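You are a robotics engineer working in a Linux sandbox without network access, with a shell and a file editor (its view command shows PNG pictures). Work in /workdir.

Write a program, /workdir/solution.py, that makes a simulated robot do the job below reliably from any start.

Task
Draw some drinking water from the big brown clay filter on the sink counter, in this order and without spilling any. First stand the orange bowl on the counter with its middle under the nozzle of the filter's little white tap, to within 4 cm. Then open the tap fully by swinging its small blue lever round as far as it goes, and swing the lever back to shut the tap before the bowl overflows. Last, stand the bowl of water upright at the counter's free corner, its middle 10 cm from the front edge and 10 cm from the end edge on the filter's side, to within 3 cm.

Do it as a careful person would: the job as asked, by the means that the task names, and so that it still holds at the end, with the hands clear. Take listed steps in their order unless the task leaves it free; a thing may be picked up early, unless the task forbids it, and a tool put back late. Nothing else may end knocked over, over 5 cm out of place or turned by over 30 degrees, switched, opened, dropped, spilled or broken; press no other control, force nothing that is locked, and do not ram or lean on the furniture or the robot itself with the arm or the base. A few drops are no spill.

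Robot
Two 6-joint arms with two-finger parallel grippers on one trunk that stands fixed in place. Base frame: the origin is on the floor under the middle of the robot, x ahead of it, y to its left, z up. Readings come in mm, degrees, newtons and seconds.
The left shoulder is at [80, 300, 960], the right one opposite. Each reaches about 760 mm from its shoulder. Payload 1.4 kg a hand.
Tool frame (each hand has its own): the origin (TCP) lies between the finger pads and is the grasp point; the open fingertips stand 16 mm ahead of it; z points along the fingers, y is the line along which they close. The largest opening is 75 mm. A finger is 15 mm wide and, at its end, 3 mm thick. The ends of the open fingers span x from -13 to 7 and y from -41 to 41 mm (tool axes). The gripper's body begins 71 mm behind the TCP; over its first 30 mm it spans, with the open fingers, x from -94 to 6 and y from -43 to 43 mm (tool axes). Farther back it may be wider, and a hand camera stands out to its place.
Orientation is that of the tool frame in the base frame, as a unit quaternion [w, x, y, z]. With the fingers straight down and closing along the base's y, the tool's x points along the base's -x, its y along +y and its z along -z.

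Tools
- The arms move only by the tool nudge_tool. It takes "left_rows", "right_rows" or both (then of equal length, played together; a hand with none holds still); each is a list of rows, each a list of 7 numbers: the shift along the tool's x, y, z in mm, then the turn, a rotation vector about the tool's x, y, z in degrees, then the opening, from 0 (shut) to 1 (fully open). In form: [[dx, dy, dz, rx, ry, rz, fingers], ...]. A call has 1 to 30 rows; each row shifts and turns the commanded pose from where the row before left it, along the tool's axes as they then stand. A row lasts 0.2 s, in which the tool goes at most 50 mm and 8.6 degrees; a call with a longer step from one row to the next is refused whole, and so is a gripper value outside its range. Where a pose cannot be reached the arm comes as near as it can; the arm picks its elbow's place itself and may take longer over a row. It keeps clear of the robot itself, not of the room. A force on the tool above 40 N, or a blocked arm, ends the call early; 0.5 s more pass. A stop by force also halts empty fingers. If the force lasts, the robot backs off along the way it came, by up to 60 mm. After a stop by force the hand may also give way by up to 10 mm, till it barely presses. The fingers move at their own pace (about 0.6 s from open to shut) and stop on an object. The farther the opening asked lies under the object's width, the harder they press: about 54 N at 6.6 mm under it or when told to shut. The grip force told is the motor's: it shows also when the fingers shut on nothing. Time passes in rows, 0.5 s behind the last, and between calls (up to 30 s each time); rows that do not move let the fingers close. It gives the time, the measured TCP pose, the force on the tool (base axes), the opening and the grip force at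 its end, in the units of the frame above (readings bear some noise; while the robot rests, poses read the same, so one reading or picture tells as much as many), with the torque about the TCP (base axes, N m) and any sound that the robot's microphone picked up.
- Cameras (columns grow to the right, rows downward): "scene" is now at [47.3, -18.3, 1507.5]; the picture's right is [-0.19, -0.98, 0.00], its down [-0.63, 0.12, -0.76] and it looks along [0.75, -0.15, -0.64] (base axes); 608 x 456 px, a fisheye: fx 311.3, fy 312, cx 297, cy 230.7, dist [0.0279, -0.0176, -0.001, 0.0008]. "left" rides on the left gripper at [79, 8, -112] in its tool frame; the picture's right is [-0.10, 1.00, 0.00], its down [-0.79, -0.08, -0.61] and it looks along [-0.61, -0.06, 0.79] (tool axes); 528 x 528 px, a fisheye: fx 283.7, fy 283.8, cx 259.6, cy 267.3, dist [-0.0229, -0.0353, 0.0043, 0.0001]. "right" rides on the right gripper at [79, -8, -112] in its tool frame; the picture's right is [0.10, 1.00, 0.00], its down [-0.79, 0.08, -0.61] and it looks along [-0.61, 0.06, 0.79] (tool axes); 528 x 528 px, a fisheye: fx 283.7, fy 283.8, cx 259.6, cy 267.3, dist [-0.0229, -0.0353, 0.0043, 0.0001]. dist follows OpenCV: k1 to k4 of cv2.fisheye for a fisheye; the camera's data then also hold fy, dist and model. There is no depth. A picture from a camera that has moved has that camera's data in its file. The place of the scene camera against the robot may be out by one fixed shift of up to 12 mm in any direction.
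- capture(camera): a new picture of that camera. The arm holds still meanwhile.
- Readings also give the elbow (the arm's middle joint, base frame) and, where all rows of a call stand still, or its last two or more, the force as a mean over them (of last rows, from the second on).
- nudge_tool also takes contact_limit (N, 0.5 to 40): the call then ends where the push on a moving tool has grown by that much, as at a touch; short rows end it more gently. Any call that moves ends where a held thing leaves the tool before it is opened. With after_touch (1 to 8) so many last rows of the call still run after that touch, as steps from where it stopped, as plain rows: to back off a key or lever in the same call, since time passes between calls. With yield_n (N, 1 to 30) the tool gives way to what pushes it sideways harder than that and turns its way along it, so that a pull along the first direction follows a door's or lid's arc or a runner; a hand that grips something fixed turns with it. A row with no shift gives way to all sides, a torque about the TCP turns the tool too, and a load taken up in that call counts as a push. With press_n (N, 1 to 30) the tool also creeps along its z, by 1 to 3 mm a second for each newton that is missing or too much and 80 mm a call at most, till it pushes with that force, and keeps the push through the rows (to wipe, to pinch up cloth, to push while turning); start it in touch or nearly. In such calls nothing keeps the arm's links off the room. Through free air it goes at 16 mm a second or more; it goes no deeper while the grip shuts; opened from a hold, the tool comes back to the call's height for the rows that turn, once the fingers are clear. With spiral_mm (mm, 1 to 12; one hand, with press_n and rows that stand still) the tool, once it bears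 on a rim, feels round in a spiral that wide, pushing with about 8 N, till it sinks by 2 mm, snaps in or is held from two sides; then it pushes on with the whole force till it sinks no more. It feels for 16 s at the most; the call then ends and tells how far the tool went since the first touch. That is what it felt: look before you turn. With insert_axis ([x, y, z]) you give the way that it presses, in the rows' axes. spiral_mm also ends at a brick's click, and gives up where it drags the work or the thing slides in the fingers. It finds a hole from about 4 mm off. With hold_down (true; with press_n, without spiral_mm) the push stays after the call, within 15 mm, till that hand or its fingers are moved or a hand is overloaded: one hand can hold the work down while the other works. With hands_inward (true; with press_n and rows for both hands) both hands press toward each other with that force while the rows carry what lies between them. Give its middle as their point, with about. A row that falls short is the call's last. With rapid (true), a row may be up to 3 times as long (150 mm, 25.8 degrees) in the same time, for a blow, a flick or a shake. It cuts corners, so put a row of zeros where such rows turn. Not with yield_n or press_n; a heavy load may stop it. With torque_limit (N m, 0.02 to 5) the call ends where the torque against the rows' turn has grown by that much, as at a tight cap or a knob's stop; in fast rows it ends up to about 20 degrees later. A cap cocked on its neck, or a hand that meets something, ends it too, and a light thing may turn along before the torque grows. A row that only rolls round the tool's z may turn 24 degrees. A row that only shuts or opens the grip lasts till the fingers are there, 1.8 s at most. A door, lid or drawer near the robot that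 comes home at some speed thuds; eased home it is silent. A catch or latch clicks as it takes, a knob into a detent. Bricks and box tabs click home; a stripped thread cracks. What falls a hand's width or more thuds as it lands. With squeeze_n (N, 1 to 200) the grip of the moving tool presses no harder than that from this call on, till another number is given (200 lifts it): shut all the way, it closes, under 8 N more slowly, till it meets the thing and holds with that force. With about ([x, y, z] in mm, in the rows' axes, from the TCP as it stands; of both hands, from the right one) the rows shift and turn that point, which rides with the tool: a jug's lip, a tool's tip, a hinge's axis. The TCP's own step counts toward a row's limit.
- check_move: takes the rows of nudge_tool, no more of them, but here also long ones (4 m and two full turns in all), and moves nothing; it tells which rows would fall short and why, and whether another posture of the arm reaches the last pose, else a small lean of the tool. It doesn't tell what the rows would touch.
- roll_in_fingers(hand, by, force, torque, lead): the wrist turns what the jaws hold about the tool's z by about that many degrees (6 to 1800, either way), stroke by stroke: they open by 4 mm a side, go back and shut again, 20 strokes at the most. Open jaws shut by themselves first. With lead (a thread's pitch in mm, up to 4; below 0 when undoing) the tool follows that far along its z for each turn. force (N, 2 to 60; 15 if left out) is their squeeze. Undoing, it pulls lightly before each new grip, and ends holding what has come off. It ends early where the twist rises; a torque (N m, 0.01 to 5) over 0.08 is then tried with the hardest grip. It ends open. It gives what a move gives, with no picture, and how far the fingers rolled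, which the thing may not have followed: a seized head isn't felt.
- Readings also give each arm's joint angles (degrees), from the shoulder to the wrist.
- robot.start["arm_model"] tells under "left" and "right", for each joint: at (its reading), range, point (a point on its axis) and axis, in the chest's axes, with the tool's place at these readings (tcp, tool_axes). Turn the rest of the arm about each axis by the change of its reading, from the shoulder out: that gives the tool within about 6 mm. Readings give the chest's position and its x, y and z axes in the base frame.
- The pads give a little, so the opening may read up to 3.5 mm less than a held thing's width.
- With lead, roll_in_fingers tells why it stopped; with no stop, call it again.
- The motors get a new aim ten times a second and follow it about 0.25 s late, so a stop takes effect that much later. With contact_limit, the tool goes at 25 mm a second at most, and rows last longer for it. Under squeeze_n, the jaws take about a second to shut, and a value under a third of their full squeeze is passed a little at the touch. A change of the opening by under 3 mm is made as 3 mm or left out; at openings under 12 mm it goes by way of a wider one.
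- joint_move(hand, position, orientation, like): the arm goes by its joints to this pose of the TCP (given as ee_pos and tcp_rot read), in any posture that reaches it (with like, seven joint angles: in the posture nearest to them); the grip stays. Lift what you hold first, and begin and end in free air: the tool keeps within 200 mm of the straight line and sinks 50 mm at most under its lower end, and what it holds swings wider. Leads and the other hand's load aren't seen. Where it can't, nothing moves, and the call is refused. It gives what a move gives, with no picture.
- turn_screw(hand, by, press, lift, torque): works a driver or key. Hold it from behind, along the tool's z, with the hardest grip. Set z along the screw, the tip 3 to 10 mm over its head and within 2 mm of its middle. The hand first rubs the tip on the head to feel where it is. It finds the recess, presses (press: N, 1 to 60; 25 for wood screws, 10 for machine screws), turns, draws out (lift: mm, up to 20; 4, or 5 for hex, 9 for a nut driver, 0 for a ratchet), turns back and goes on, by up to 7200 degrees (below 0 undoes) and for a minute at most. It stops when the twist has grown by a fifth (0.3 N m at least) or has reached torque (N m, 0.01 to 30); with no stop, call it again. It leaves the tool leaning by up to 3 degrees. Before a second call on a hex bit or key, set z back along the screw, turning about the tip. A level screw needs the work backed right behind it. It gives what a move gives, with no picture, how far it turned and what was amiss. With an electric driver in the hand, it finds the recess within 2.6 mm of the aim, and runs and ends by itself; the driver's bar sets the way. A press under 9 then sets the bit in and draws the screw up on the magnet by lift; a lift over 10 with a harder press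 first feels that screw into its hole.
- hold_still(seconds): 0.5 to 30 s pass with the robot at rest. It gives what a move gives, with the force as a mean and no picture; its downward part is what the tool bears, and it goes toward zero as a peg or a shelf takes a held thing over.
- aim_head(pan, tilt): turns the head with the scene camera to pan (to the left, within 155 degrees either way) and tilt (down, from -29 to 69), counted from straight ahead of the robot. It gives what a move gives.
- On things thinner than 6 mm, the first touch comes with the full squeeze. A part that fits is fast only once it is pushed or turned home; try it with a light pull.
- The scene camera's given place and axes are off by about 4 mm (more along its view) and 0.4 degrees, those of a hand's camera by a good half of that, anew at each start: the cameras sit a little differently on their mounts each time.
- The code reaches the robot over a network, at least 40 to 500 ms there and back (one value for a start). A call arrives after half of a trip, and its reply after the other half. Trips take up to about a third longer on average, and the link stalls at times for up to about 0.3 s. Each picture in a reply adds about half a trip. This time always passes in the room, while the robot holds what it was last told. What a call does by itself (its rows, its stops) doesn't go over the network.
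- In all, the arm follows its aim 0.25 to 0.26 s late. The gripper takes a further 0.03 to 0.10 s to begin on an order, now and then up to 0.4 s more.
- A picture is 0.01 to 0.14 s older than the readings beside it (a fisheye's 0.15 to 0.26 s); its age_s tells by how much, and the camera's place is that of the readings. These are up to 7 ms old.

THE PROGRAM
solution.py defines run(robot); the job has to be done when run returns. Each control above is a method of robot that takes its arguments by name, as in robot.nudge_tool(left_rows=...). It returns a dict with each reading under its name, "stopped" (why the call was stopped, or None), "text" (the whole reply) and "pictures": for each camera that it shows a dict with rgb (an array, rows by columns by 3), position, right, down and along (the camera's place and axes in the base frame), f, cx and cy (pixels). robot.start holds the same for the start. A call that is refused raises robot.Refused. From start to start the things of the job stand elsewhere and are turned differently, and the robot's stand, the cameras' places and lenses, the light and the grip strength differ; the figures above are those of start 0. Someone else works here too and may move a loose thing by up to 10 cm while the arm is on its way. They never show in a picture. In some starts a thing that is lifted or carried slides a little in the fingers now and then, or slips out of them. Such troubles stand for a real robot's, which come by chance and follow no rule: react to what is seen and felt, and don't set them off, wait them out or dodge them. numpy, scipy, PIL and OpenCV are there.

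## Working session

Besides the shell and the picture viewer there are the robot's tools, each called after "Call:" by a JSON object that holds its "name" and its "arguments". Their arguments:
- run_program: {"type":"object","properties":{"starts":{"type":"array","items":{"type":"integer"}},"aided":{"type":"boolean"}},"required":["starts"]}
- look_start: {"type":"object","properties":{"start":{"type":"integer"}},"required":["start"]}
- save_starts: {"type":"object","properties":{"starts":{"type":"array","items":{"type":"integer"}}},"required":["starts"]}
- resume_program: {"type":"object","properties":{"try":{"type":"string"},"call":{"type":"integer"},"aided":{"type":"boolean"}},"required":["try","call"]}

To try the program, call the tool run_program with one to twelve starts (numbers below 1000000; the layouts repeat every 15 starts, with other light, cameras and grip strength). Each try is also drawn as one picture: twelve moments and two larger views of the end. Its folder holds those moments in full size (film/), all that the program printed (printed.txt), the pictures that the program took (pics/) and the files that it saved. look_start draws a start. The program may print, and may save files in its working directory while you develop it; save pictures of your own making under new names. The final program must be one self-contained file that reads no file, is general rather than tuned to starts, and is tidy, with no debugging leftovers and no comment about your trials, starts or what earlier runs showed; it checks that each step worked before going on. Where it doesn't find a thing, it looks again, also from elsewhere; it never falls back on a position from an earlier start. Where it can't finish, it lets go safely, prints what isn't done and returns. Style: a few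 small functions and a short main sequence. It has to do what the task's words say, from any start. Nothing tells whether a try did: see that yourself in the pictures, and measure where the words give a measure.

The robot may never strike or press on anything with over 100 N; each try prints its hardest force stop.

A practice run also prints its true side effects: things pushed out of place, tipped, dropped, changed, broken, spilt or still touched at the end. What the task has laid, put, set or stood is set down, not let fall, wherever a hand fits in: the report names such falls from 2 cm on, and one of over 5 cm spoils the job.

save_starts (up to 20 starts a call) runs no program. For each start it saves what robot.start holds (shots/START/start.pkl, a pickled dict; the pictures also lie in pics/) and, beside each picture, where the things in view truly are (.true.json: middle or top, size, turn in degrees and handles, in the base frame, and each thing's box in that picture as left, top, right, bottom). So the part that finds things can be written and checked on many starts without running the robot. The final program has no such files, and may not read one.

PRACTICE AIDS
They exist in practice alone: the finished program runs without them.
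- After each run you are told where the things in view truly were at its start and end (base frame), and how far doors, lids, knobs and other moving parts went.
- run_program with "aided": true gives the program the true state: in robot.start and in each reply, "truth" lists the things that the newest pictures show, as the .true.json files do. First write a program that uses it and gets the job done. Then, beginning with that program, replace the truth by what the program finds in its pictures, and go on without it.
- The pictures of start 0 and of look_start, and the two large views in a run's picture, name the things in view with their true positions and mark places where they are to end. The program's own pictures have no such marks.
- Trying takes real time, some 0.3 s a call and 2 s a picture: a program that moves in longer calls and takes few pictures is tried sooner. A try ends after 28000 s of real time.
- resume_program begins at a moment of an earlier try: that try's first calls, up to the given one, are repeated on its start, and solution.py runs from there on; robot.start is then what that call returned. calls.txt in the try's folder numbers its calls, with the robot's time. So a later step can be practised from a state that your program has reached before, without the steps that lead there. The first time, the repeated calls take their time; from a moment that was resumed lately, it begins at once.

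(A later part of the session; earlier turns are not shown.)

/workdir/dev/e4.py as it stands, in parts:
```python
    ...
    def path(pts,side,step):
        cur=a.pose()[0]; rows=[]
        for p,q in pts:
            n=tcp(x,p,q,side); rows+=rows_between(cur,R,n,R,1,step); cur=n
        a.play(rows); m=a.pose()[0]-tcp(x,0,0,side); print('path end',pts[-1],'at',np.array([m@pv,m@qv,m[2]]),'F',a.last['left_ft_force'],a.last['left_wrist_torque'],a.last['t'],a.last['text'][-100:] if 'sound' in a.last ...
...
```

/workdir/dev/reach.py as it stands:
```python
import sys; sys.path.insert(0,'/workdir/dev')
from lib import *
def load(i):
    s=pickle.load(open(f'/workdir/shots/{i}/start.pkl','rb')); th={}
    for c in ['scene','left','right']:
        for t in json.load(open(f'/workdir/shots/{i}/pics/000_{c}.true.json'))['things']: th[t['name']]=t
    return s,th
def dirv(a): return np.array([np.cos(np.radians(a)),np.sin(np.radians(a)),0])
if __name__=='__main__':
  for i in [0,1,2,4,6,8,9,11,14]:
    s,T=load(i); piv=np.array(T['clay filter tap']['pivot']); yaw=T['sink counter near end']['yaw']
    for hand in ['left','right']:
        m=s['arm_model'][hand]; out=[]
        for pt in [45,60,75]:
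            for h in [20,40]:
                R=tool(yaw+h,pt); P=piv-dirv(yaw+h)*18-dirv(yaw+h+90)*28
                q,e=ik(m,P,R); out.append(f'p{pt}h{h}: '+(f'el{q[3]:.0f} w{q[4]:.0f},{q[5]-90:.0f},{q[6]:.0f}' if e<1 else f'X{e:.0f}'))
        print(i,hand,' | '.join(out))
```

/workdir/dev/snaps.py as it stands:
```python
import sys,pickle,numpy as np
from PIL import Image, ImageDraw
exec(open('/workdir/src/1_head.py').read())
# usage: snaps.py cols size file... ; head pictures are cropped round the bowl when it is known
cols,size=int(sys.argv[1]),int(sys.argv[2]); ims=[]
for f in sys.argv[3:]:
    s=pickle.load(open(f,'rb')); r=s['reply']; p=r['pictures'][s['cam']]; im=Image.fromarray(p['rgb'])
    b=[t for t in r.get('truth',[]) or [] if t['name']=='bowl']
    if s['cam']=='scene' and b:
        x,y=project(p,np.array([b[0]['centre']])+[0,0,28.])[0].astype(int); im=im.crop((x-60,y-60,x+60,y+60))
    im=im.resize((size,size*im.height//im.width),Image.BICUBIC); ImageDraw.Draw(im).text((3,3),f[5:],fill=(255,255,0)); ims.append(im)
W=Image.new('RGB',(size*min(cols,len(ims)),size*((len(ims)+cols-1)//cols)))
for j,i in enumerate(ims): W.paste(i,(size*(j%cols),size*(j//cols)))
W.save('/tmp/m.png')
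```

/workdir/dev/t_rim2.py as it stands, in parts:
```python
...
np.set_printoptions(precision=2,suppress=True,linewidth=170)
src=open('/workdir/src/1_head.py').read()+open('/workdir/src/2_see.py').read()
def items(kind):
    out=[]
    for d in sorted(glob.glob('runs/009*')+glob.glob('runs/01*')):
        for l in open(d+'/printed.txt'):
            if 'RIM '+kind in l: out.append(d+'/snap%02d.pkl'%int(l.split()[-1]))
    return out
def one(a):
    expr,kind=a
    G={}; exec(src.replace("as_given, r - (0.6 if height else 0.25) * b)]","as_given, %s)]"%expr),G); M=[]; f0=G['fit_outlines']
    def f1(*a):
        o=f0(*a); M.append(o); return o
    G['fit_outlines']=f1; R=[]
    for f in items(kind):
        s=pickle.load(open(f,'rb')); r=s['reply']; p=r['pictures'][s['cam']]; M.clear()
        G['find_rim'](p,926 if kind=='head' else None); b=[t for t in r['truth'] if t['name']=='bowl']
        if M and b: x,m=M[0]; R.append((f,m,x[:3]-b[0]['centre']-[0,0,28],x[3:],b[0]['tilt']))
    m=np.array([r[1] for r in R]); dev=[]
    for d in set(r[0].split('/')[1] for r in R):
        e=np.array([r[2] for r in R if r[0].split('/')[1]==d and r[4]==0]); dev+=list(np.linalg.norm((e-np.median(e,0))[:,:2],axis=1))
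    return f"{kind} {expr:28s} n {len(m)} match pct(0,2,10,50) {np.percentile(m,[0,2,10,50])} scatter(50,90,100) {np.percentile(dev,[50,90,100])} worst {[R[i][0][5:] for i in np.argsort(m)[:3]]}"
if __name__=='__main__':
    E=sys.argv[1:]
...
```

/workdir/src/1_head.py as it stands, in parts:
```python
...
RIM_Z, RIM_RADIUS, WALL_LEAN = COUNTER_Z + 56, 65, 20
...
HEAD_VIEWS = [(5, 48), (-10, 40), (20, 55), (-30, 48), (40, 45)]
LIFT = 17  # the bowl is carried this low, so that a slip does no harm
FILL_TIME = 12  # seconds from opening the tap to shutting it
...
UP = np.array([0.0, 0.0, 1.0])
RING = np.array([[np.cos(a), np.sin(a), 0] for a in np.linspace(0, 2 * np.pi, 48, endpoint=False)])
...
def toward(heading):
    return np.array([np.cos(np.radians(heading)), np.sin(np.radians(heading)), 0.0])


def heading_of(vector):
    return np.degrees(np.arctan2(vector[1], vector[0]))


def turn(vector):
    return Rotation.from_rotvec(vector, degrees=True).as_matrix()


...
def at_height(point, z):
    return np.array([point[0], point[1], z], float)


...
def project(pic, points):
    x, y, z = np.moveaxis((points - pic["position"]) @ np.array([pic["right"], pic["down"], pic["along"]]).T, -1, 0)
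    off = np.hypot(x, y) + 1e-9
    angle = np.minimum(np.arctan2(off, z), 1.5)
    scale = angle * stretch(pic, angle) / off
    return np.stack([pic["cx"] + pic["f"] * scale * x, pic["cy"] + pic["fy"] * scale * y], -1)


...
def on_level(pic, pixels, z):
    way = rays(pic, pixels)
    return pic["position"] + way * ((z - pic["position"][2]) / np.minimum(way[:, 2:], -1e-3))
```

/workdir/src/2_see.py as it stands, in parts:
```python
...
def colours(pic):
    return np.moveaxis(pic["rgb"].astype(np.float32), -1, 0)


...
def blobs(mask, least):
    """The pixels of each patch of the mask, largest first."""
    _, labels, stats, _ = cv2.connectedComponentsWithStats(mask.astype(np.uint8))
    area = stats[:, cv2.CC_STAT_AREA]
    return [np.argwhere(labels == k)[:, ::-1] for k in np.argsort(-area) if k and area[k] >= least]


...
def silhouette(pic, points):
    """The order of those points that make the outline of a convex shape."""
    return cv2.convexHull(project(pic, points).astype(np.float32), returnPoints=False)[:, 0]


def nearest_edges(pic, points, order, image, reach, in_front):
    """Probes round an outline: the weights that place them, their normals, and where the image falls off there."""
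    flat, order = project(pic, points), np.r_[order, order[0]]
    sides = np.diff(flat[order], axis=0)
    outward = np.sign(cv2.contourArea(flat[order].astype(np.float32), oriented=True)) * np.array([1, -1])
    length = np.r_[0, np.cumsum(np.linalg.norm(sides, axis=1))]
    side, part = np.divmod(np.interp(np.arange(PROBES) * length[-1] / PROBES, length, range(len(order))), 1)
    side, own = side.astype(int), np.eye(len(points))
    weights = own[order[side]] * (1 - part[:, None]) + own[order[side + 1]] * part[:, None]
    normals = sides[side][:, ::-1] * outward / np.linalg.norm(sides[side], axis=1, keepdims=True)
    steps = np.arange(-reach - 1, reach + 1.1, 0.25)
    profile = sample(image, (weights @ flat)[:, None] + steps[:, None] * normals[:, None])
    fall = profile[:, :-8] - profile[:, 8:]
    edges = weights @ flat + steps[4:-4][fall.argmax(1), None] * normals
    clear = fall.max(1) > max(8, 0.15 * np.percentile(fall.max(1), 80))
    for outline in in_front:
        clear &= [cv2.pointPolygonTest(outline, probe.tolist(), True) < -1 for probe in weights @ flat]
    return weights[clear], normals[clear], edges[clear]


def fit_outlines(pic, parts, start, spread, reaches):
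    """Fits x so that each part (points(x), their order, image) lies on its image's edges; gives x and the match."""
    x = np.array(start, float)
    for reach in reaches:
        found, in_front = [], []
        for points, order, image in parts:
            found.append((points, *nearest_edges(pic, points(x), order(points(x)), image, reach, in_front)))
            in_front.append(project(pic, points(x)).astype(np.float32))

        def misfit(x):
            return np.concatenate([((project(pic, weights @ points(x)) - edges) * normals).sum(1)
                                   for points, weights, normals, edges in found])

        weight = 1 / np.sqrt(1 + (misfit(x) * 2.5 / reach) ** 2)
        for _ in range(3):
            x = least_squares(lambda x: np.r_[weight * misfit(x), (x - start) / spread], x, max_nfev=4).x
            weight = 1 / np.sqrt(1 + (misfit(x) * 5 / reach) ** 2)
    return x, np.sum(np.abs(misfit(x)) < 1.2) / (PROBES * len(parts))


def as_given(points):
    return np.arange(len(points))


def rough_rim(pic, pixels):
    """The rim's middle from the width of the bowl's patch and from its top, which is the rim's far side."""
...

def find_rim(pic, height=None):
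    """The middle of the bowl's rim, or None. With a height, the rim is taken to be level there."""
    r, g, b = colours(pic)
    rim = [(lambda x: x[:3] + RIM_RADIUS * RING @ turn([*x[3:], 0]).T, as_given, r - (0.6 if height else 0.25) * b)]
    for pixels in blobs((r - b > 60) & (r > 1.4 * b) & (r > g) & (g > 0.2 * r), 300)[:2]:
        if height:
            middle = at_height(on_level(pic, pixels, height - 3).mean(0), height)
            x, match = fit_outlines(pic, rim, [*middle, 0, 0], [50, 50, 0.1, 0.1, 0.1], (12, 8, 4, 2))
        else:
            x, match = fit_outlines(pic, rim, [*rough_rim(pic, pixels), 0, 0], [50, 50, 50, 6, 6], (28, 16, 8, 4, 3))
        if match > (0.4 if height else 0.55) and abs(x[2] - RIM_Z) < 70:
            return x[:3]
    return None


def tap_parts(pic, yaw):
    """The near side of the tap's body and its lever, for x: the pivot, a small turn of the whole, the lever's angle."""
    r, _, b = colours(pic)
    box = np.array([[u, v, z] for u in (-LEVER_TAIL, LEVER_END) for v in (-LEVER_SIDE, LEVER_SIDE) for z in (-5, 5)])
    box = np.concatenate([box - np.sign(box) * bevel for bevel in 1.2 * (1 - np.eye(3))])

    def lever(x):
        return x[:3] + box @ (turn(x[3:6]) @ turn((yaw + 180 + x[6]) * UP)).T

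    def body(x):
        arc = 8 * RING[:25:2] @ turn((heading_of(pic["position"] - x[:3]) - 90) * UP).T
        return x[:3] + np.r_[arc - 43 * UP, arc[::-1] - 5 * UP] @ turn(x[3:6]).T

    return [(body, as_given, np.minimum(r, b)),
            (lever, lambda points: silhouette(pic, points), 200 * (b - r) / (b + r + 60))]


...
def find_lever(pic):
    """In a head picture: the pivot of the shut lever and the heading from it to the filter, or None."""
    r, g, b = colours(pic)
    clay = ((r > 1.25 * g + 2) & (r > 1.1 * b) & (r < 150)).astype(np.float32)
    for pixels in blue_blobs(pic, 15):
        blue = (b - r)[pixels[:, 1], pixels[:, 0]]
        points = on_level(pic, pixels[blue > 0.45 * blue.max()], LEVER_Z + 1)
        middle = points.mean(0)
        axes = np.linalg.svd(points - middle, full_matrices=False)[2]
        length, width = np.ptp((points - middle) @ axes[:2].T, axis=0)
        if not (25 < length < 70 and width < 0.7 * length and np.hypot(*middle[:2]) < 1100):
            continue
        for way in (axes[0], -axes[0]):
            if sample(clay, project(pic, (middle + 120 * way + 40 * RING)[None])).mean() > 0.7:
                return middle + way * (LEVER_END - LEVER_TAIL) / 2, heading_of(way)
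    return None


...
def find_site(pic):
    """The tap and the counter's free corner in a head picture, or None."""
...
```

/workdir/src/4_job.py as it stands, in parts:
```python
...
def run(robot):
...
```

```bash
cd /workdir && python3 - <<'EOF'
import re
s=open('src/2_see.py').read()
old=s[s.index("    for pixels in blobs((r - b > 60)"):s.index("def tap_parts")]
new='''    for pixels in blobs((r - b > 60) & (r > 1.4 * b) & (r > g) & (g > 0.2 * r), 300)[:3]:
        if height:
            middle = at_height(on_level(pic, pixels, height - 3).mean(0), height)
            x, match = fit_outlines(pic, rim, [*middle, 0, 0], [50, 50, 0.1, 0.1, 0.1], (12, 8, 4, 2))
        else:
            x, match = fit_outlines(pic, rim, [*rough_rim(pic, pixels), 0, 0], [50, 50, 50, 6, 6], (28, 16, 8, 4, 3))
        if match > (0.4 if height else 0.7) and abs(x[2] - RIM_Z) < 70 and np.hypot(*x[:2]) < WORKPLACE:
            return x[:3]
    return None


'''
s=s.replace(old,new).replace("np.hypot(*middle[:2]) < 1100","np.hypot(*middle[:2]) < WORKPLACE")
open('src/2_see.py','w').write(s)
s=open('src/1_head.py').read()
s=s.replace("LIFT = 17 ","WORKPLACE = 1000  # what lies farther off is no part of the job\nLIFT = 17 ")
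open('src/1_head.py','w').write(s)
EOF
cat > dev/t_rim3.py <<'EOF'
import sys,glob,time,pickle,re
import numpy as np
from multiprocessing import Pool
np.set_printoptions(precision=2,suppress=True,linewidth=170)
src=open('/workdir/src/1_head.py').read()+open('/workdir/src/2_see.py').read()
def items(kind):
    out=[]
    for d in sorted(glob.glob('runs/009*')+glob.glob('runs/01*')):
        import os
        for n in ('printed.txt','log.txt'):
          if os.path.exists(d+'/'+n):
            for l in open(d+'/'+n):
              if 'RIM '+kind in l: out.append(d+'/snap%02d.pkl'%int(l.split()[-1]))
    return out
def one(a):
    edit,kind=a
    s=src
    if edit:
        o,n=edit.split('=>'); assert o in s; s=s.replace(o,n)
    G={}; exec(s,G); M=[]; f0=G['fit_outlines']
    def f1(*a):
        o=f0(*a); M.append(o); return o
    G['fit_outlines']=f1; R=[]; none=[]
    for f in items(kind):
        s=pickle.load(open(f,'rb')); r=s['reply']; p=r['pictures'][s['cam']]; M.clear()
        o=G['find_rim'](p,926 if kind=='head' else None); b=[t for t in r.get('truth',[]) if t['name']=='bowl']
        if o is None: none.append((f[5:],[round(m,2) for _,m in M])); continue
        if b: x,m=M[-1]; R.append((f,m,x[:3]-b[0]['centre']-[0,0,28],x[3:],b[0]['tilt']))
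    m=np.array([r[1] for r in R]); dev=[]; who=[]
    for d in set(r[0].split('/')[1] for r in R):
        rr=[r for r in R if r[0].split('/')[1]==d and r[4]==0]
        if not rr: continue
        e=np.array([r[2] for r in rr]); dev+=list(np.linalg.norm((e-np.median(e,0))[:,:2],axis=1)); who+=[r[0][5:] for r in rr]
    return f"{kind} {edit} n {len(m)} match pct(0,2,10,50) {np.percentile(m,[0,2,10,50])} scatter(50,90,100) {np.percentile(dev,[50,90,100])} worst {[R[i][0][5:] for i in np.argsort(m)[:3]]} far {[who[i] for i in np.argsort(dev)[::-1][:3]]} none {none}"
if __name__=='__main__':
    for o in Pool(2).map(one,[(e,k) for k in sys.argv[1].split(',') for e in sys.argv[2:]]): print(o)
EOF
python3 dev/t_rim3.py head,hand '' '(r > g)=>(0.8 * r > g)'
```

```text
head  n 99 match pct(0,2,10,50) [0.47 0.5  0.58 0.82] scatter(50,90,100) [0.61 3.69 6.66] worst ['010_start4/snap12.pkl', '009_start2/snap19.pkl', '010_start7/snap14.pkl'] far ['010_start7/snap38.pkl', '010_start7/snap05.pkl', '010_start7/snap11.pkl'] none [('010_start0/snap12.pkl', []), ('010_start12/snap12.pkl', [np.float64(0.5)]), ('010_start4/snap22.pkl', [np.float64(0.32)])]
head (r > g)=>(0.8 * r > g) n 99 match pct(0,2,10,50) [0.47 0.52 0.58 0.82] scatter(50,90,100) [0.61 3.72 6.78] worst ['010_start4/snap12.pkl', '009_start2/snap19.pkl', '010_start11/snap08.pkl'] far ['010_start7/snap38.pkl', '010_start7/snap05.pkl', '010_start7/snap02.pkl'] none [('010_start0/snap12.pkl', []), ('010_start12/snap12.pkl', [np.float64(0.5)]), ('010_start4/snap22.pkl', [np.float64(0.32)])]
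hand  n 109 match pct(0,2,10,50) [0.97 0.97 0.98 1.  ] scatter(50,90,100) [1.88 3.45 6.09] worst ['010_start11/snap25.pkl', '010_start11/snap10.pkl', '010_start13/snap14.pkl'] far ['010_start14/snap03.pkl', '010_start3/snap03.pkl', '010_start6/snap03.pkl'] none []
hand (r > g)=>(0.8 * r > g) n 109 match pct(0,2,10,50) [0.97 0.97 0.98 0.98] scatter(50,90,100) [1.91 3.47 6.1 ] worst ['010_start11/snap10.pkl', '010_start13/snap14.pkl', '010_start6/snap26.pkl'] far ['010_start14/snap03.pkl', '010_start3/snap03.pkl', '010_start6/snap03.pkl'] none []
```

```bash
cd /workdir && python3 dev/snaps.py 3 400 runs/010_start0/snap12.pkl runs/010_start12/snap12.pkl runs/010_start4/snap22.pkl runs/010_start4/snap12.pkl runs/009_start2/snap19.pkl runs/010_start7/snap38.pkl; grep -n "snap 12$" runs/010_start0/printed.txt runs/010_start12/printed.txt | cut -c1-200;  grep -n "snap 22$" runs/010_start4/printed.txt | cut -c1-200
```

```text
runs/010_start0/printed.txt:51:  67.7 RIM head [] NONE true ([610.0, -59.0, 898.0], 0) snap 12
runs/010_start12/printed.txt:52:  77.9 RIM head [] NONE true ([614.0, -127.0, 898.0], 0) snap 12
81:  88.7 RIM head [([649.3, 41.4, 926.0, -0.0, -0.0], 0.52)]  true ([642.0, 46.0, 901.0], 5) snap 22
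```

View /tmp/m.png

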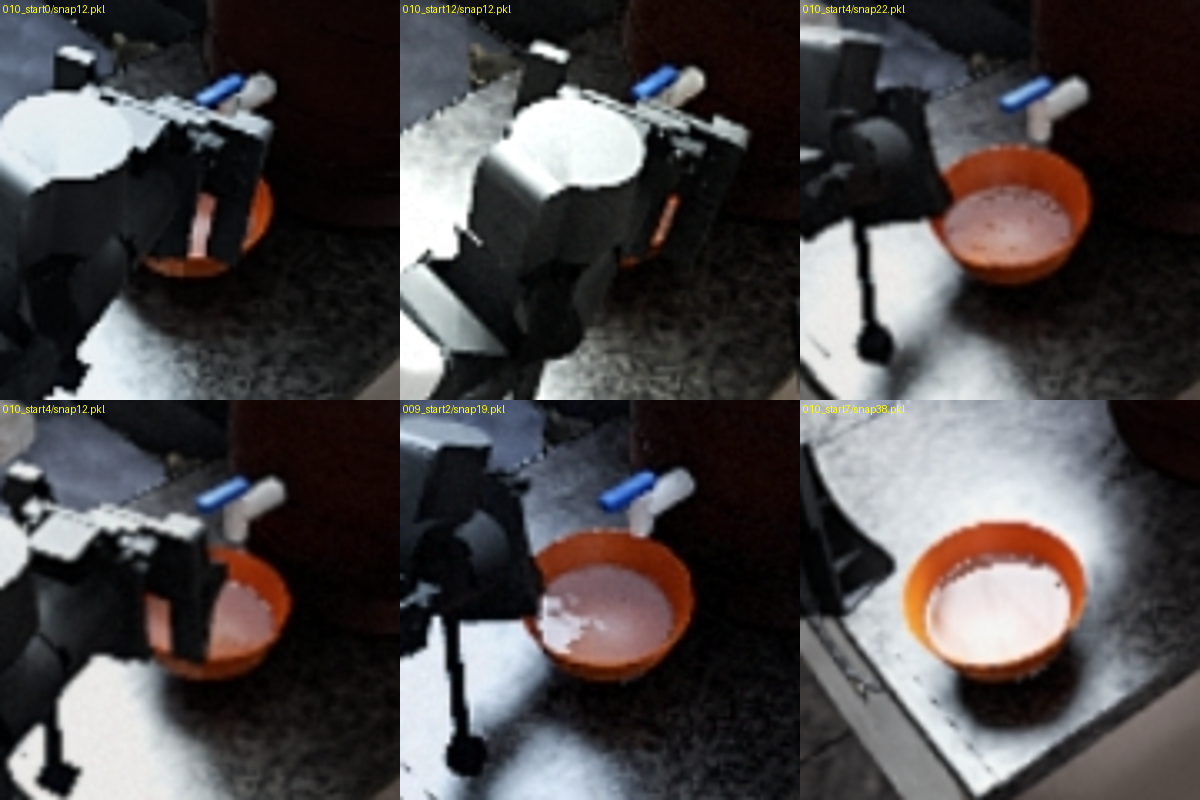

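```bash
cd /workdir && python3 - <<'EOF'
s=open('src/2_see.py').read()
i=s.index("    rim = [(lambda x: x[:3] + RIM_RADIUS"); j=s.index("\n",i)
print(s[i:j])
import subprocess
old=s[i:j].strip()
E=[]
for d,rad in ((30,52),(40,46),(50,38)):
  for ex in ('r - 0.6 * b','np.minimum(r - 0.6 * b, 70)'):
    E.append(old+"=>rim = [(lambda x: x[:3] + np.r_[RIM_RADIUS * RING, %d * RING - %d * UP] @ turn([*x[3:], 0]).T, lambda p: silhouette(pic, p), %s)]"%(rad,d,ex))
o=subprocess.run(['python3','dev/t_rim3.py','head']+E,capture_output=True,text=True)
print(o.stdout.replace(old,'').replace('np.float64','').replace("rim = [(lambda x: x[:3] + np.r_[RIM_RADIUS * RING,",'').replace("@ turn([*x[3:], 0]).T, lambda p: silhouette(pic, p)",''),o.stderr[-2000:])
EOF
```

```text
    rim = [(lambda x: x[:3] + RIM_RADIUS * RING @ turn([*x[3:], 0]).T, as_given, r - (0.6 if height else 0.25) * b)]
head => 52 * RING - 30 * UP] , r - 0.6 * b)] n 96 match pct(0,2,10,50) [0.42 0.43 0.55 0.7 ] scatter(50,90,100) [ 0.77  4.85 11.81] worst ['010_start11/snap11.pkl', '010_start11/snap19.pkl', '010_start11/snap26.pkl'] far ['010_start7/snap38.pkl', '010_start4/snap23.pkl', '010_start7/snap05.pkl'] none [('010_start0/snap12.pkl', []), ('010_start11/snap05.pkl', [(0.33)]), ('010_start11/snap08.pkl', [(0.35)]), ('010_start11/snap15.pkl', [(0.35)]), ('010_start11/snap23.pkl', [(0.28)]), ('010_start12/snap12.pkl', [(0.5)])]
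head => 52 * RING - 30 * UP] , np.minimum(r - 0.6 * b, 70))] n 40 match pct(0,2,10,50) [0.42 0.42 0.42 0.46] scatter(50,90,100) [0.59 3.9  5.6 ] worst ['010_start1/snap02.pkl', '010_start13/snap21.pkl', '010_start12/snap13.pkl'] far ['010_start4/snap12.pkl', '010_start1/snap06.pkl', '010_start1/snap02.pkl'] none [('009_start2/snap02.pkl', [(0.38)]), ('009_start2/snap05.pkl', [(0.38)]), ('009_start2/snap19.pkl', [(0.4)]), ('010_start0/snap12.pkl', []), ('010_start11/snap08.pkl', [(0.38)]), ('010_start12/snap02.pkl', [(0.38), (0.35)]), ('010_start12/snap05.pkl', [(0.28), (0.32)]), ('010_start12/snap06.pkl', [(0.38), (0.33)]), ('010_start12/snap12.pkl', [(0.32)]), ('010_start12/snap17.pkl', [(0.33), (0.35)]), ('010_start12/snap18.pkl', [(0.35), (0.37)]), ('010_start13/snap02.pkl', [(0.28), (0.33)]), ('010_start13/snap05.pkl', [(0.35)]), ('010_start13/snap12.pkl', [(0.35)]), ('010_start13/snap24.pkl', [(0.37)]), ('010_start14/snap02.pkl', [(0.33)]), ('010_start14/snap05.pkl', [(0.37)]), ('010_start14/snap06.pkl', [(0.37)]), ('010_start14/snap13.pkl', [(0.37)]), ('010_start14/snap17.pkl', [(0.37)]), ('010_start3/snap02.pkl', [(0.25), (0.33)]), ('010_start3/snap05.pkl', [(0.27)]), ('010_start3/snap08.pkl', [(0.33)]), ('010_start3/snap11.pkl', [(0.17)]), ('010_start3/snap14.pkl', [(0.15)]), ('010_start3/snap17.pkl', [(0.33)]), ('010_start3/snap20.pkl', [(0.37)]), ('010_start3/snap21.pkl', [(0.4)]), ('010_start3/snap28.pkl', [(0.35), (0.3)]), ('010_start3/snap31.pkl', [(0.4)]), ('010_start3/snap32.pkl', [(0.38)]), ('010_start4/snap02.pkl', [(0.23), (0.32)]), ('010_start4/snap05.pkl', [(0.3)]), ('010_start4/snap22.pkl', [(0.33)]), ('010_start4/snap23.pkl', [(0.37)]), ('010_start6/snap02.pkl', [(0.27), (0.32)]), ('010_start6/snap05.pkl', [(0.3), (0.35)]), ('010_start6/snap06.pkl',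 [(0.38), (0.35)]), ('010_start6/snap15.pkl', [(0.4), (0.35)]), ('010_start6/snap18.pkl', [(0.35), (0.33)]), ('010_start6/snap21.pkl', [(0.4), (0.33)]), ('010_start6/snap24.pkl', [(0.37), (0.33)]), ('010_start6/snap28.pkl', [(0.37), (0.32)]), ('010_start7/snap02.pkl', [(0.35)]), ('010_start7/snap05.pkl', [(0.35)]), ('010_start7/snap08.pkl', [(0.35)]), ('010_start7/snap11.pkl', [(0.33)]), ('010_start7/snap14.pkl', [(0.38)]), ('010_start7/snap15.pkl', [(0.33)]), ('010_start7/snap21.pkl', [(0.35)]), ('010_start7/snap22.pkl', [(0.4)]), ('010_start7/snap25.pkl', [(0.37)]), ('010_start7/snap28.pkl', [(0.38)]), ('010_start7/snap31.pkl', [(0.38)]), ('010_start7/snap34.pkl', [(0.35)]), ('010_start7/snap38.pkl', [(0.38)]), ('010_start8/snap02.pkl', [(0.33), (0.33)]), ('010_start8/snap05.pkl', [(0.37)]), ('010_start8/snap06.pkl', [(0.35)]), ('010_start9/snap02.pkl', [(0.28), (0.35)]), ('010_start9/snap05.pkl', [(0.28), (0.32)]), ('010_start9/snap06.pkl', [(0.37), (0.33)])]
head => 46 * RING - 40 * UP] , r - 0.6 * b)] n 94 match pct(0,2,10,50) [0.52 0.52 0.58 0.75] scatter(50,90,100) [ 1.1   4.26 10.  ] worst ['010_start13/snap12.pkl', '010_start12/snap06.pkl', '010_start9/snap06.pkl'] far ['010_start7/snap38.pkl', '010_start4/snap23.pkl', '010_start7/snap05.pkl'] none [('010_start0/snap12.pkl', []), ('010_start11/snap05.pkl', [(0.33)]), ('010_start11/snap08.pkl', [(0.37)]), ('010_start11/snap11.pkl', [(0.38)]), ('010_start11/snap15.pkl', [(0.27)]), ('010_start11/snap19.pkl', [(0.25)]), ('010_start11/snap23.pkl', [(0.25)]), ('010_start12/snap12.pkl', [(0.38)])]
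head => 46 * RING - 40 * UP] , np.minimum(r - 0.6 * b, 70))] n 64 match pct(0,2,10,50) [0.42 0.42 0.43 0.5 ] scatter(50,90,100) [ 0.39  2.99 11.44] worst ['009_start2/snap02.pkl', '010_start13/snap21.pkl', '010_start13/snap24.pkl'] far ['009_start2/snap02.pkl', '010_start14/snap02.pkl', '010_start1/snap06.pkl'] none [('009_start2/snap05.pkl', [(0.38)]), ('009_start2/snap19.pkl', [(0.37)]), ('010_start0/snap12.pkl', []), ('010_start12/snap05.pkl', [(0.35), (0.3)]), ('010_start12/snap12.pkl', [(0.33)]), ('010_start12/snap17.pkl', [(0.4), (0.3)]), ('010_start12/snap18.pkl', [(0.38), (0.33)]), ('010_start13/snap02.pkl', [(0.28), (0.32)]), ('010_start13/snap05.pkl', [(0.37)]), ('010_start13/snap12.pkl', [(0.35)]), ('010_start13/snap15.pkl', [(0.4)]), ('010_start14/snap05.pkl', [(0.32)]), ('010_start14/snap17.pkl', [(0.38)]), ('010_start3/snap02.pkl', [(0.25), (0.32)]), ('010_start3/snap05.pkl', [(0.3)]), ('010_start3/snap08.pkl', [(0.32)]), ('010_start3/snap11.pkl', [(0.33)]), ('010_start3/snap14.pkl', [(0.3)]), ('010_start3/snap17.pkl', [(0.3)]), ('010_start3/snap20.pkl', [(0.37)]), ('010_start3/snap32.pkl', [(0.37)]), ('010_start4/snap02.pkl', [(0.2), (0.32)]), ('010_start4/snap05.pkl', [(0.3)]), ('010_start4/snap22.pkl', [(0.3)]), ('010_start4/snap23.pkl', [(0.4)]), ('010_start6/snap02.pkl', [(0.25), (0.32)]), ('010_start6/snap05.pkl', [(0.28), (0.28)]), ('010_start6/snap28.pkl', [(0.38), (0.25)]), ('010_start7/snap02.pkl', [(0.4)]), ('010_start7/snap05.pkl', [(0.33)]), ('010_start7/snap08.pkl', [(0.35)]), ('010_start7/snap11.pkl', [(0.37)]), ('010_start7/snap34.pkl', [(0.4)]), ('010_start7/snap38.pkl', [(0.37)]), ('010_start8/snap02.pkl', [(0.35), (0.3)]), ('010_start8/snap05.pkl', [(0.4)]), ('010_start9/snap02.pkl', [(0.23), (0.3)]), ('010_start9/snap05.pkl', [(0.28), (0.28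)])]
head => 38 * RING - 50 * UP] , r - 0.6 * b)] n 96 match pct(0,2,10,50) [0.42 0.49 0.57 0.75] scatter(50,90,100) [1.17 4.11 9.71] worst ['010_start11/snap15.pkl', '010_start11/snap19.pkl', '010_start13/snap12.pkl'] far ['010_start7/snap38.pkl', '010_start7/snap05.pkl', '010_start4/snap23.pkl'] none [('010_start0/snap12.pkl', []), ('010_start11/snap05.pkl', [(0.35)]), ('010_start11/snap08.pkl', [(0.35)]), ('010_start11/snap11.pkl', [(0.4)]), ('010_start11/snap23.pkl', [(0.4)]), ('010_start12/snap12.pkl', [(0.4)])]
head => 38 * RING - 50 * UP] , np.minimum(r - 0.6 * b, 70))] n 49 match pct(0,2,10,50) [0.42 0.42 0.42 0.47] scatter(50,90,100) [ 0.56  2.59 10.93] worst ['009_start2/snap02.pkl', '010_start0/snap02.pkl', '010_start14/snap06.pkl'] far ['009_start2/snap02.pkl', '009_start2/snap16.pkl', '010_start4/snap12.pkl'] none [('009_start2/snap05.pkl', [(0.37)]), ('009_start2/snap19.pkl', [(0.38)]), ('009_start2/snap20.pkl', [(0.38)]), ('010_start0/snap12.pkl', []), ('010_start0/snap17.pkl', [(0.35)]), ('010_start1/snap06.pkl', [(0.38)]), ('010_start12/snap02.pkl', [(0.38), (0.3)]), ('010_start12/snap05.pkl', [(0.35), (0.3)]), ('010_start12/snap12.pkl', [(0.3)]), ('010_start12/snap17.pkl', [(0.3), (0.28)]), ('010_start12/snap18.pkl', [(0.35), (0.28)]), ('010_start13/snap02.pkl', [(0.32), (0.18)]), ('010_start13/snap05.pkl', [(0.35)]), ('010_start13/snap12.pkl', [(0.33)]), ('010_start13/snap15.pkl', [(0.35)]), ('010_start13/snap18.pkl', [(0.38)]), ('010_start13/snap21.pkl', [(0.37)]), ('010_start13/snap24.pkl', [(0.37)]), ('010_start13/snap27.pkl', [(0.38)]), ('010_start13/snap30.pkl', [(0.37)]), ('010_start14/snap02.pkl', [(0.33)]), ('010_start14/snap05.pkl', [(0.25)]), ('010_start14/snap17.pkl', [(0.38)]), ('010_start3/snap02.pkl', [(0.23), (0.25)]), ('010_start3/snap05.pkl',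 [(0.22)]), ('010_start3/snap08.pkl', [(0.22)]), ('010_start3/snap11.pkl', [(0.2)]), ('010_start3/snap14.pkl', [(0.2)]), ('010_start3/snap17.pkl', [(0.25)]), ('010_start3/snap20.pkl', [(0.35)]), ('010_start3/snap31.pkl', [(0.38)]), ('010_start3/snap32.pkl', [(0.37)]), ('010_start4/snap02.pkl', [(0.23), (0.25)]), ('010_start4/snap05.pkl', [(0.23)]), ('010_start4/snap22.pkl', [(0.38)]), ('010_start4/snap23.pkl', [(0.37)]), ('010_start6/snap02.pkl', [(0.23), (0.27)]), ('010_start6/snap05.pkl', [(0.3), (0.2)]), ('010_start6/snap28.pkl', [(0.33), (0.35)]), ('010_start7/snap02.pkl', [(0.28)]), ('010_start7/snap05.pkl', [(0.3)]), ('010_start7/snap08.pkl', [(0.27)]), ('010_start7/snap11.pkl', [(0.23)]), ('010_start7/snap14.pkl', [(0.35)]), ('010_start7/snap15.pkl', [(0.4)]), ('010_start7/snap28.pkl', [(0.38)]), ('010_start7/snap34.pkl', [(0.4)]), ('010_start7/snap38.pkl', [(0.38)]), ('010_start8/snap02.pkl', [(0.35), (0.3)]), ('010_start8/snap05.pkl', [(0.4)]), ('010_start8/snap06.pkl', [(0.37)]), ('010_start9/snap02.pkl', [(0.25), (0.27)]), ('010_start9/snap05.pkl', [(0.15), (0.27)])]
 
```

```bash
cd /workdir && cp src/2_see.py /tmp/2_see_old.py && python3 - <<'EOF'
s=open('src/2_see.py').read()
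s=s.replace('''    return cv2.convexHull(project(pic, points).astype(np.float32), returnPoints=False)[:, 0]
''','''    order = cv2.convexHull(project(pic, points).astype(np.float32), returnPoints=False)[:, 0]
    return np.r_[order, order[0]]
''')
s=s.replace("    flat, order = project(pic, points), np.r_[order, order[0]]\n","    flat = project(pic, points)\n")
s=s.replace('''def as_given(points):
    return np.arange(len(points))
''','''def in_line(points):
    return np.arange(len(points))


def in_loop(points):
    return np.r_[in_line(points), 0]
''')
i=s.index("def find_rim"); j=s.index("def tap_parts")
s=s[:i]+'''def orange_blobs(pic):
    r, g, b = colours(pic)
    return blobs((r - b > 60) & (r > 1.4 * b) & (r > g) & (g > 0.2 * r), 300)[:3]


def rim_from_hand(pic):
    """The middle of the bowl's rim in a picture from near by, or None."""
    r, _, b = colours(pic)
    rim = [(lambda x: x[:3] + RIM_RADIUS * RING @ turn([*x[3:], 0]).T, in_loop, r - 0.25 * b)]
    for pixels in orange_blobs(pic):
        x, match = fit_outlines(pic, rim, [*rough_rim(pic, pixels), 0, 0], [50, 50, 50, 6, 6], (28, 16, 8, 4, 3))
        if match > 0.7 and abs(x[2] - RIM_Z) < 70:
            return x[:3]
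    return None


def rim_from_head(pic):
    """The middle of the standing bowl's rim, from its far side, which is the clearer one from afar; or None."""
    r, _, b = colours(pic)
    for pixels in orange_blobs(pic):
        middle = on_level(pic, pixels, RIM_Z - 3).mean(0)
        arc = RIM_RADIUS * RING[:33] @ turn((heading_of(middle - pic["position"]) - 120) * UP).T
        x, match = fit_outlines(pic, [(lambda x: at_height(x, RIM_Z) + arc, in_line, r - 0.6 * b)], middle[:2], 50,
                                (12, 8, 4, 2))
        if match > 0.5 and np.hypot(*x) < WORKPLACE:
            return at_height(x, RIM_Z)
    return None


'''+s[j:]
s=s.replace("(body, as_given,","(body, in_loop,")
open('src/2_see.py','w').write(s)
s=open('dev/t_rim3.py').read()
s=s.replace("o=G['find_rim'](p,926 if kind=='head' else None)","o=G['rim_from_'+kind](p)").replace("x,m=M[-1];","x,m=M[-1]; x=np.r_[o,x[3:]];")
s=s.replace("round(m,2) for","round(float(m),2) for").replace("none {none}","none {none[:6]}")
open('dev/t_rim3.py','w').write(s)
EOF
python3 dev/t_rim3.py head '' 'r - 0.6 * b=>r - 0.9 * b' 'r - 0.6 * b=>r - g'  'r - 0.6 * b=>r - 0.3*b-0.5*g' 2>&1 | tail -5; sed -i 's/    r, _, b = colours(pic)\n    for/XX/' src/2_see.py
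```

```text
    return self._map_async(func, iterable, mapstar, chunksize).get()
           ~~~~~~~~~~~~~~~~~~~~~~~~~~~~~~~~~~~~~~~~~~~~~~~~~~~~~~~^^
    raise self._value
NameError: name 'g' is not defined
```

```bash
cd /workdir && python3 dev/t_rim3.py head '' 'r - 0.6 * b=>r - 0.9 * b' 'r - 0.6 * b=>r - _'  'r - 0.6 * b=>r - 0.3*b-0.5*_' 2>&1 | tail -5
```

```text
head  n 92 match pct(0,2,10,50) [0.55 0.61 0.7  0.92] scatter(50,90,100) [ 0.49  3.65 10.19] worst ['010_start4/snap12.pkl', '010_start11/snap26.pkl', '010_start6/snap12.pkl'] far ['010_start7/snap38.pkl', '010_start7/snap05.pkl', '010_start7/snap11.pkl'] none [('010_start0/snap12.pkl', []), ('010_start11/snap05.pkl', [0.32]), ('010_start11/snap08.pkl', [0.32]), ('010_start11/snap11.pkl', [0.3]), ('010_start11/snap15.pkl', [0.43]), ('010_start11/snap19.pkl', [0.43])]
head r - 0.6 * b=>r - 0.9 * b n 93 match pct(0,2,10,50) [0.55 0.6  0.74 0.98] scatter(50,90,100) [0.47 3.97 6.61] worst ['010_start4/snap12.pkl', '010_start11/snap26.pkl', '010_start7/snap21.pkl'] far ['010_start7/snap38.pkl', '010_start7/snap08.pkl', '010_start7/snap02.pkl'] none [('010_start0/snap12.pkl', []), ('010_start11/snap05.pkl', [0.3]), ('010_start11/snap08.pkl', [0.33]), ('010_start11/snap11.pkl', [0.33]), ('010_start11/snap15.pkl', [0.38]), ('010_start11/snap19.pkl', [0.4])]
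head r - 0.6 * b=>r - _ n 94 match pct(0,2,10,50) [0.55 0.58 0.73 0.98] scatter(50,90,100) [0.48 4.   6.58] worst ['010_start3/snap27.pkl', '010_start4/snap12.pkl', '010_start11/snap26.pkl'] far ['010_start7/snap38.pkl', '010_start7/snap05.pkl', '010_start7/snap11.pkl'] none [('010_start0/snap12.pkl', []), ('010_start11/snap05.pkl', [0.32]), ('010_start11/snap08.pkl', [0.35]), ('010_start11/snap11.pkl', [0.28]), ('010_start11/snap15.pkl', [0.37]), ('010_start11/snap19.pkl', [0.42])]
head r - 0.6 * b=>r - 0.3*b-0.5*_ n 92 match pct(0,2,10,50) [0.55 0.62 0.75 0.97] scatter(50,90,100) [0.46 3.89 7.37] worst ['010_start4/snap12.pkl', '010_start11/snap26.pkl', '010_start6/snap12.pkl'] far ['010_start7/snap38.pkl', '010_start7/snap02.pkl', '010_start7/snap08.pkl'] none [('010_start0/snap12.pkl', []), ('010_start11/snap05.pkl', [0.28]), ('010_start11/snap08.pkl', [0.32]), ('010_start11/snap11.pkl', [0.27]), ('010_start11/snap15.pkl', [0.42]), ('010_start11/snap19.pkl', [0.42])]
```

```bash
cd /workdir && python3 dev/snaps.py 3 400 runs/010_start11/snap05.pkl runs/010_start11/snap08.pkl runs/010_start11/snap15.pkl runs/010_start11/snap26.pkl runs/010_start3/snap27.pkl runs/010_start7/snap05.pkl; grep -h "RIM head" runs/010_start11/printed.txt runs/010_start7/printed.txt | cut -c1-200
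```

```text
   4.6 RIM head [([567.9, 173.1, 926.0, 0.0, -0.0], 0.92)]  true ([564.0, 171.0, 898.0], 0) snap 2
  17.1 RIM head [([567.1, 173.0, 926.0, 0.0, -0.0], 0.47)]  true ([564.0, 171.0, 898.0], 0) snap 5
  25.2 RIM head [([567.1, 173.1, 926.0, 0.0, -0.0], 0.48)]  true ([564.0, 171.0, 898.0], 0) snap 8
  33.3 RIM head [([567.6, 173.4, 926.0, 0.0, -0.0], 0.55)]  true ([564.0, 171.0, 898.0], 0) snap 11
  42.7 RIM head [([566.7, 172.9, 926.0, -0.0, -0.0], 0.57)]  true ([564.0, 171.0, 898.0], 0) snap 15
  52.2 RIM head [([566.9, 173.0, 926.0, -0.0, -0.0], 0.55)]  true ([564.0, 171.0, 898.0], 0) snap 19
  61.9 RIM head [([566.4, 172.8, 926.0, -0.0, -0.0], 0.55)]  true ([564.0, 171.0, 898.0], 0) snap 23
  68.6 RIM head [([573.8, 176.7, 926.0, -0.0, -0.0], 0.55)]  true ([568.0, 173.0, 901.0], 3) snap 26
   4.3 RIM head [([580.9, 285.6, 926.0, 0.0, -0.0], 0.9)]  true ([567.0, 273.0, 898.0], 0) snap 2
  13.4 RIM head [([581.2, 286.0, 926.0, 0.0, -0.0], 0.8)]  true ([567.0, 273.0, 898.0], 0) snap 5
  20.4 RIM head [([581.1, 285.9, 926.0, 0.0, -0.0], 0.8)]  true ([567.0, 273.0, 898.0], 0) snap 8
  26.7 RIM head [([581.2, 286.0, 926.0, 0.0, -0.0], 0.8)]  true ([567.0, 273.0, 898.0], 0) snap 11
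  32.6 RIM head [([580.5, 286.9, 926.0, 0.0, -0.0], 0.6)]  true ([564.0, 273.0, 900.0], 4) snap 14
  48.7 RIM head [([626.0, 153.9, 926.0, 0.0, -0.0], 0.83)]  true ([611.0, 145.0, 898.0], 0) snap 15
  74.8 RIM head [] NONE true ([611.0, 145.0, 898.0], 0) snap 21
  77.6 RIM head [([629.6, 154.2, 926.0, 0.0, -0.0], 0.63)]  true ([611.0, 145.0, 898.0], 0) snap 22
  85.7 RIM head [([629.3, 154.4, 926.0, 0.0, -0.0], 0.63)]  true ([611.0, 145.0, 898.0], 0) snap 25
  92.9 RIM head [([629.2, 154.5, 926.0, 0.0, -0.0], 0.63)]  true ([611.0, 145.0, 898.0], 0) snap 28
 100.7 RIM head [([629.3, 154.5, 926.0, 0.0, -0.0], 0.65)]  true ([611.0, 145.0, 898.0], 0) snap 31
 107.7 RIM head [([629.4, 154.3, 926.0, 0.0, -0.0], 0.63)]  true ([611.0, 145.0, 898.0], 0) snap 34
 112.8 RIM head [([629.7, 152.7, 926.0, -0.0, -0.0], 0.52)]  true ([608.0, 143.0, 900.0], 4) snap 37
 128.8 RIM head [([486.2, 178.5, 926.0, 0.0, -0.0], 0.73)]  true ([476.0, 170.0, 898.0], 0) snap 38
```

View /tmp/m.png

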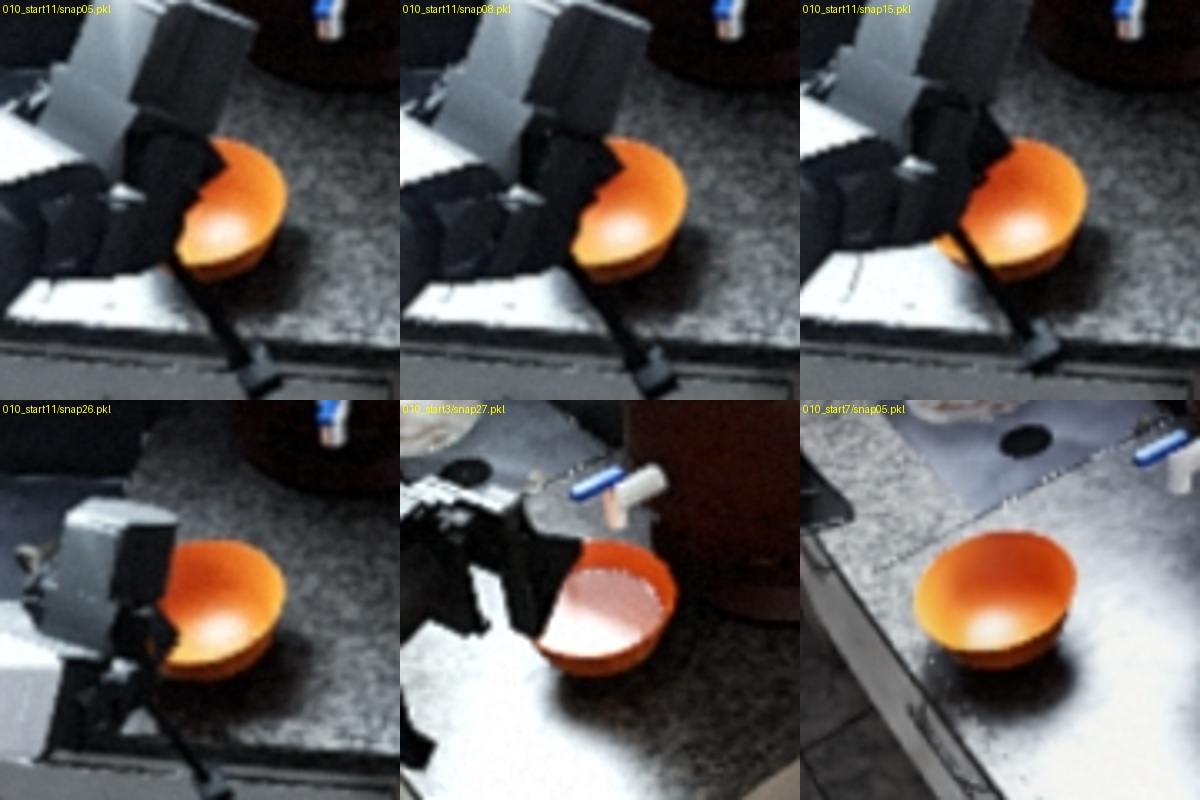

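```bash
cd /workdir && sed -i 's/in_line, r - 0.6 \* b)/in_line, r - b)/' src/2_see.py && python3 - <<'EOF'
import sys; sys.path.insert(0,'dev')
from reach import *
np.set_printoptions(precision=0,suppress=True,linewidth=200)
for i in range(15):
    s,T=load(i); piv=np.array(T['clay filter tap']['pivot']); yaw=T['sink counter near end']['yaw']
    c=piv-229*dirv(yaw)-175*dirv(yaw+90); uv=lambda p: np.array([(p-c)@dirv(yaw),(p-c)@dirv(yaw+90)])
    print(i,yaw,'pivot',piv[:2],'bowl',uv(np.array(T['bowl']['centre'])))
for k,t in T.items():
    p=t.get('centre') or t.get('top') or t.get('middle')
    print(k,uv(np.array(p)) if p else None,p and p[2],t.get('size'))
EOF
```

```text
0 -45.0 pivot [625. -81.] bowl [118. 214.]
1 -45.0 pivot [554. 132.] bowl [ 76. 258.]
2 -45.0 pivot [554. -10.] bowl [ 81. 266.]
3 -45.0 pivot [625. 132.] bowl [ 78. 249.]
4 -45.0 pivot [660.  25.] bowl [ 85. 239.]
5 -45.0 pivot [554. -10.] bowl [ 69. 267.]
6 -45.0 pivot [696.  61.] bowl [ 77. 225.]
7 -45.0 pivot [625. 132.] bowl [ 88. 234.]
8 -45.0 pivot [554.  61.] bowl [ 69. 200.]
9 -45.0 pivot [ 625. -151.] bowl [ 73. 306.]
10 -45.0 pivot [554.  61.] bowl [ 78. 201.]
11 0.0 pivot [699.  85.] bowl [ 94. 261.]
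12 -45.0 pivot [ 625. -151.] bowl [116. 273.]
13 -45.0 pivot [554. -10.] bowl [ 83. 209.]
14 -45.0 pivot [660.  96.] bowl [ 98. 286.]
bowl [ 98. 286.] 898.0 [130.0, 124.0, 56.0]
sink counter near end [130. 200.] 870.0 [190.0, 320.0]
clay filter tap [216. 176.] 1026.0 None
```

```bash
cd /workdir && cat > /tmp/t_under.py <<'EOF'
import sys,glob,pickle,re,numpy as np
np.set_printoptions(precision=1,suppress=True,linewidth=200)
exec(open('/workdir/src/1_head.py').read()+open('/workdir/src/2_see.py').read())
for d in sorted(glob.glob('runs/009*')+glob.glob('runs/01*')):
    L=open(d+'/printed.txt').read().split('\n'); site=find_site(pickle.load(open(d+'/snap01.pkl','rb'))['reply']['pictures']['scene'])
    piv=np.array(eval([l for l in L if 'SITE' in l][0].split('true')[-1]))
    uv=lambda v: np.array([v@toward(site.yaw),v@toward(site.yaw+90)])
    taps=[l for l in L if 'TAP' in l][:3]
    if not taps: continue
    n0=int(taps[0].split()[-1]); r=pickle.load(open(d+'/snap%02d.pkl'%(n0-1),'rb'))['reply']
    b=[t for t in r['truth'] if t['name']=='bowl'][0]
    out='%s true %s head %s hand'%(d[5:],uv(b['centre']-piv),uv(rim_from_head(r['pictures']['scene'])-site.tap))
    for l in taps:
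        x=np.array(eval(l[l.index('[('):l.index(')]')+2])[0][0]); p=pickle.load(open(d+'/snap%02d.pkl'%int(l.split()[-1]),'rb'))['reply']['pictures']['left']
        rim=rim_from_hand(p)
        out+=' %s'%(None if rim is None else np.r_[uv(rim-x[:3]),(rim-x[:3])[2]])
        if rim is not None: out+='>%s'%uv(turn(x[3:6]).T@(rim-x[:3]))
    print(out)
EOF
python3 /tmp/t_under.py
```

```text
009_start2 true [-19.8   7.1] head [-20.5   4.3] hand None [-22.4   5.9 -99.9]>[-23.4   4.2] [ -22.5    6.7 -100.6]>[-22.    5.4]
010_start0 true [-26.1   5.2] head [-29.    2.1] hand [-17.1   5.8 -99.2]>[-16.9   6.7] [-19.2   5.4 -99.3]>[-22.3   5.1] [ -23.2    3.6 -102. ]>[-29.8   2.7]
010_start1 true [-27.6   3.3] head [-27.4   1.6] hand [-21.4   5.3 -99.8]>[-20.1   4.4] [ -27.9    3.  -101.1]>[-29.4   1.4] [ -26.7    2.8 -101.4]>[-27.9   3.1]
010_start12 true [-24.7   9.4] head [-26.8   4.5] hand [ -22.     4.5 -101.4]>[-26.5   7.5] [ -22.7    3.9 -102.2]>[-29.2   7. ] [ -22.2    4.3 -102.3]>[-27.8   8.5]
010_start13 true [-22.    9.1] head [-22.    4.1] hand None [ -22.3    4.5 -101.2]>[-24.8   6.2] [ -22.1    4.7 -101.2]>[-22.6   7.9]
010_start14 true [-30.3   6.7] head [-31.    1.5] hand [ -25.2    7.7 -100.7]>[-28.    6.8] [ -26.7    6.7 -101.7]>[-32.    4.4] None
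010_start3 true [-29.  -2.] head [-29.6  -0.1] hand [-22.2   4.2 -98.7]>[-20.6   0.1] [ -30.4    1.6 -100.5]>[-30.  -3.] [ -30.5    1.1 -101. ]>[-30.7  -3.1]
010_start4 true [-23.3   5. ] head [-24.2  -0.1] hand [-21.2   8.  -99.1]>[-20.2   5.5] [-27.7   5.9 -99.5]>[-26.6   2.2] [ -27.5    5.8 -100.1]>[-25.2   2.8]
010_start6 true [-27.6  -0.7] head [-24.4  -0. ] hand None [-32.3  -1.7 -98.4]>[-29.6  -3.4] [-33.6  -1.8 -99.3]>[-31.7  -1.6]
010_start7 true [-19.1  -0.6] head [-18.6   0.4] hand None [-27.5   1.  -99.4]>[-27.   -3.4] [-27.1   0.5 -99.5]>[-24.4  -2.6]
010_start8 true [-23.3   6.6] head [-23.3   5.1] hand None [ -28.6   -4.  -100.2]>[-29.5   3.3] [-27.   -3.6 -99.9]>[-24.9   4.9]
010_start9 true [-22.5   8.7] head [-23.8   2.3] hand [ -16.4   10.8 -101. ]>[-20.2   8.6] [ -18.3    9.7 -101.7]>[-24.1   7.2] [ -17.     9.8 -101.8]>[-23.2   7.7]
```

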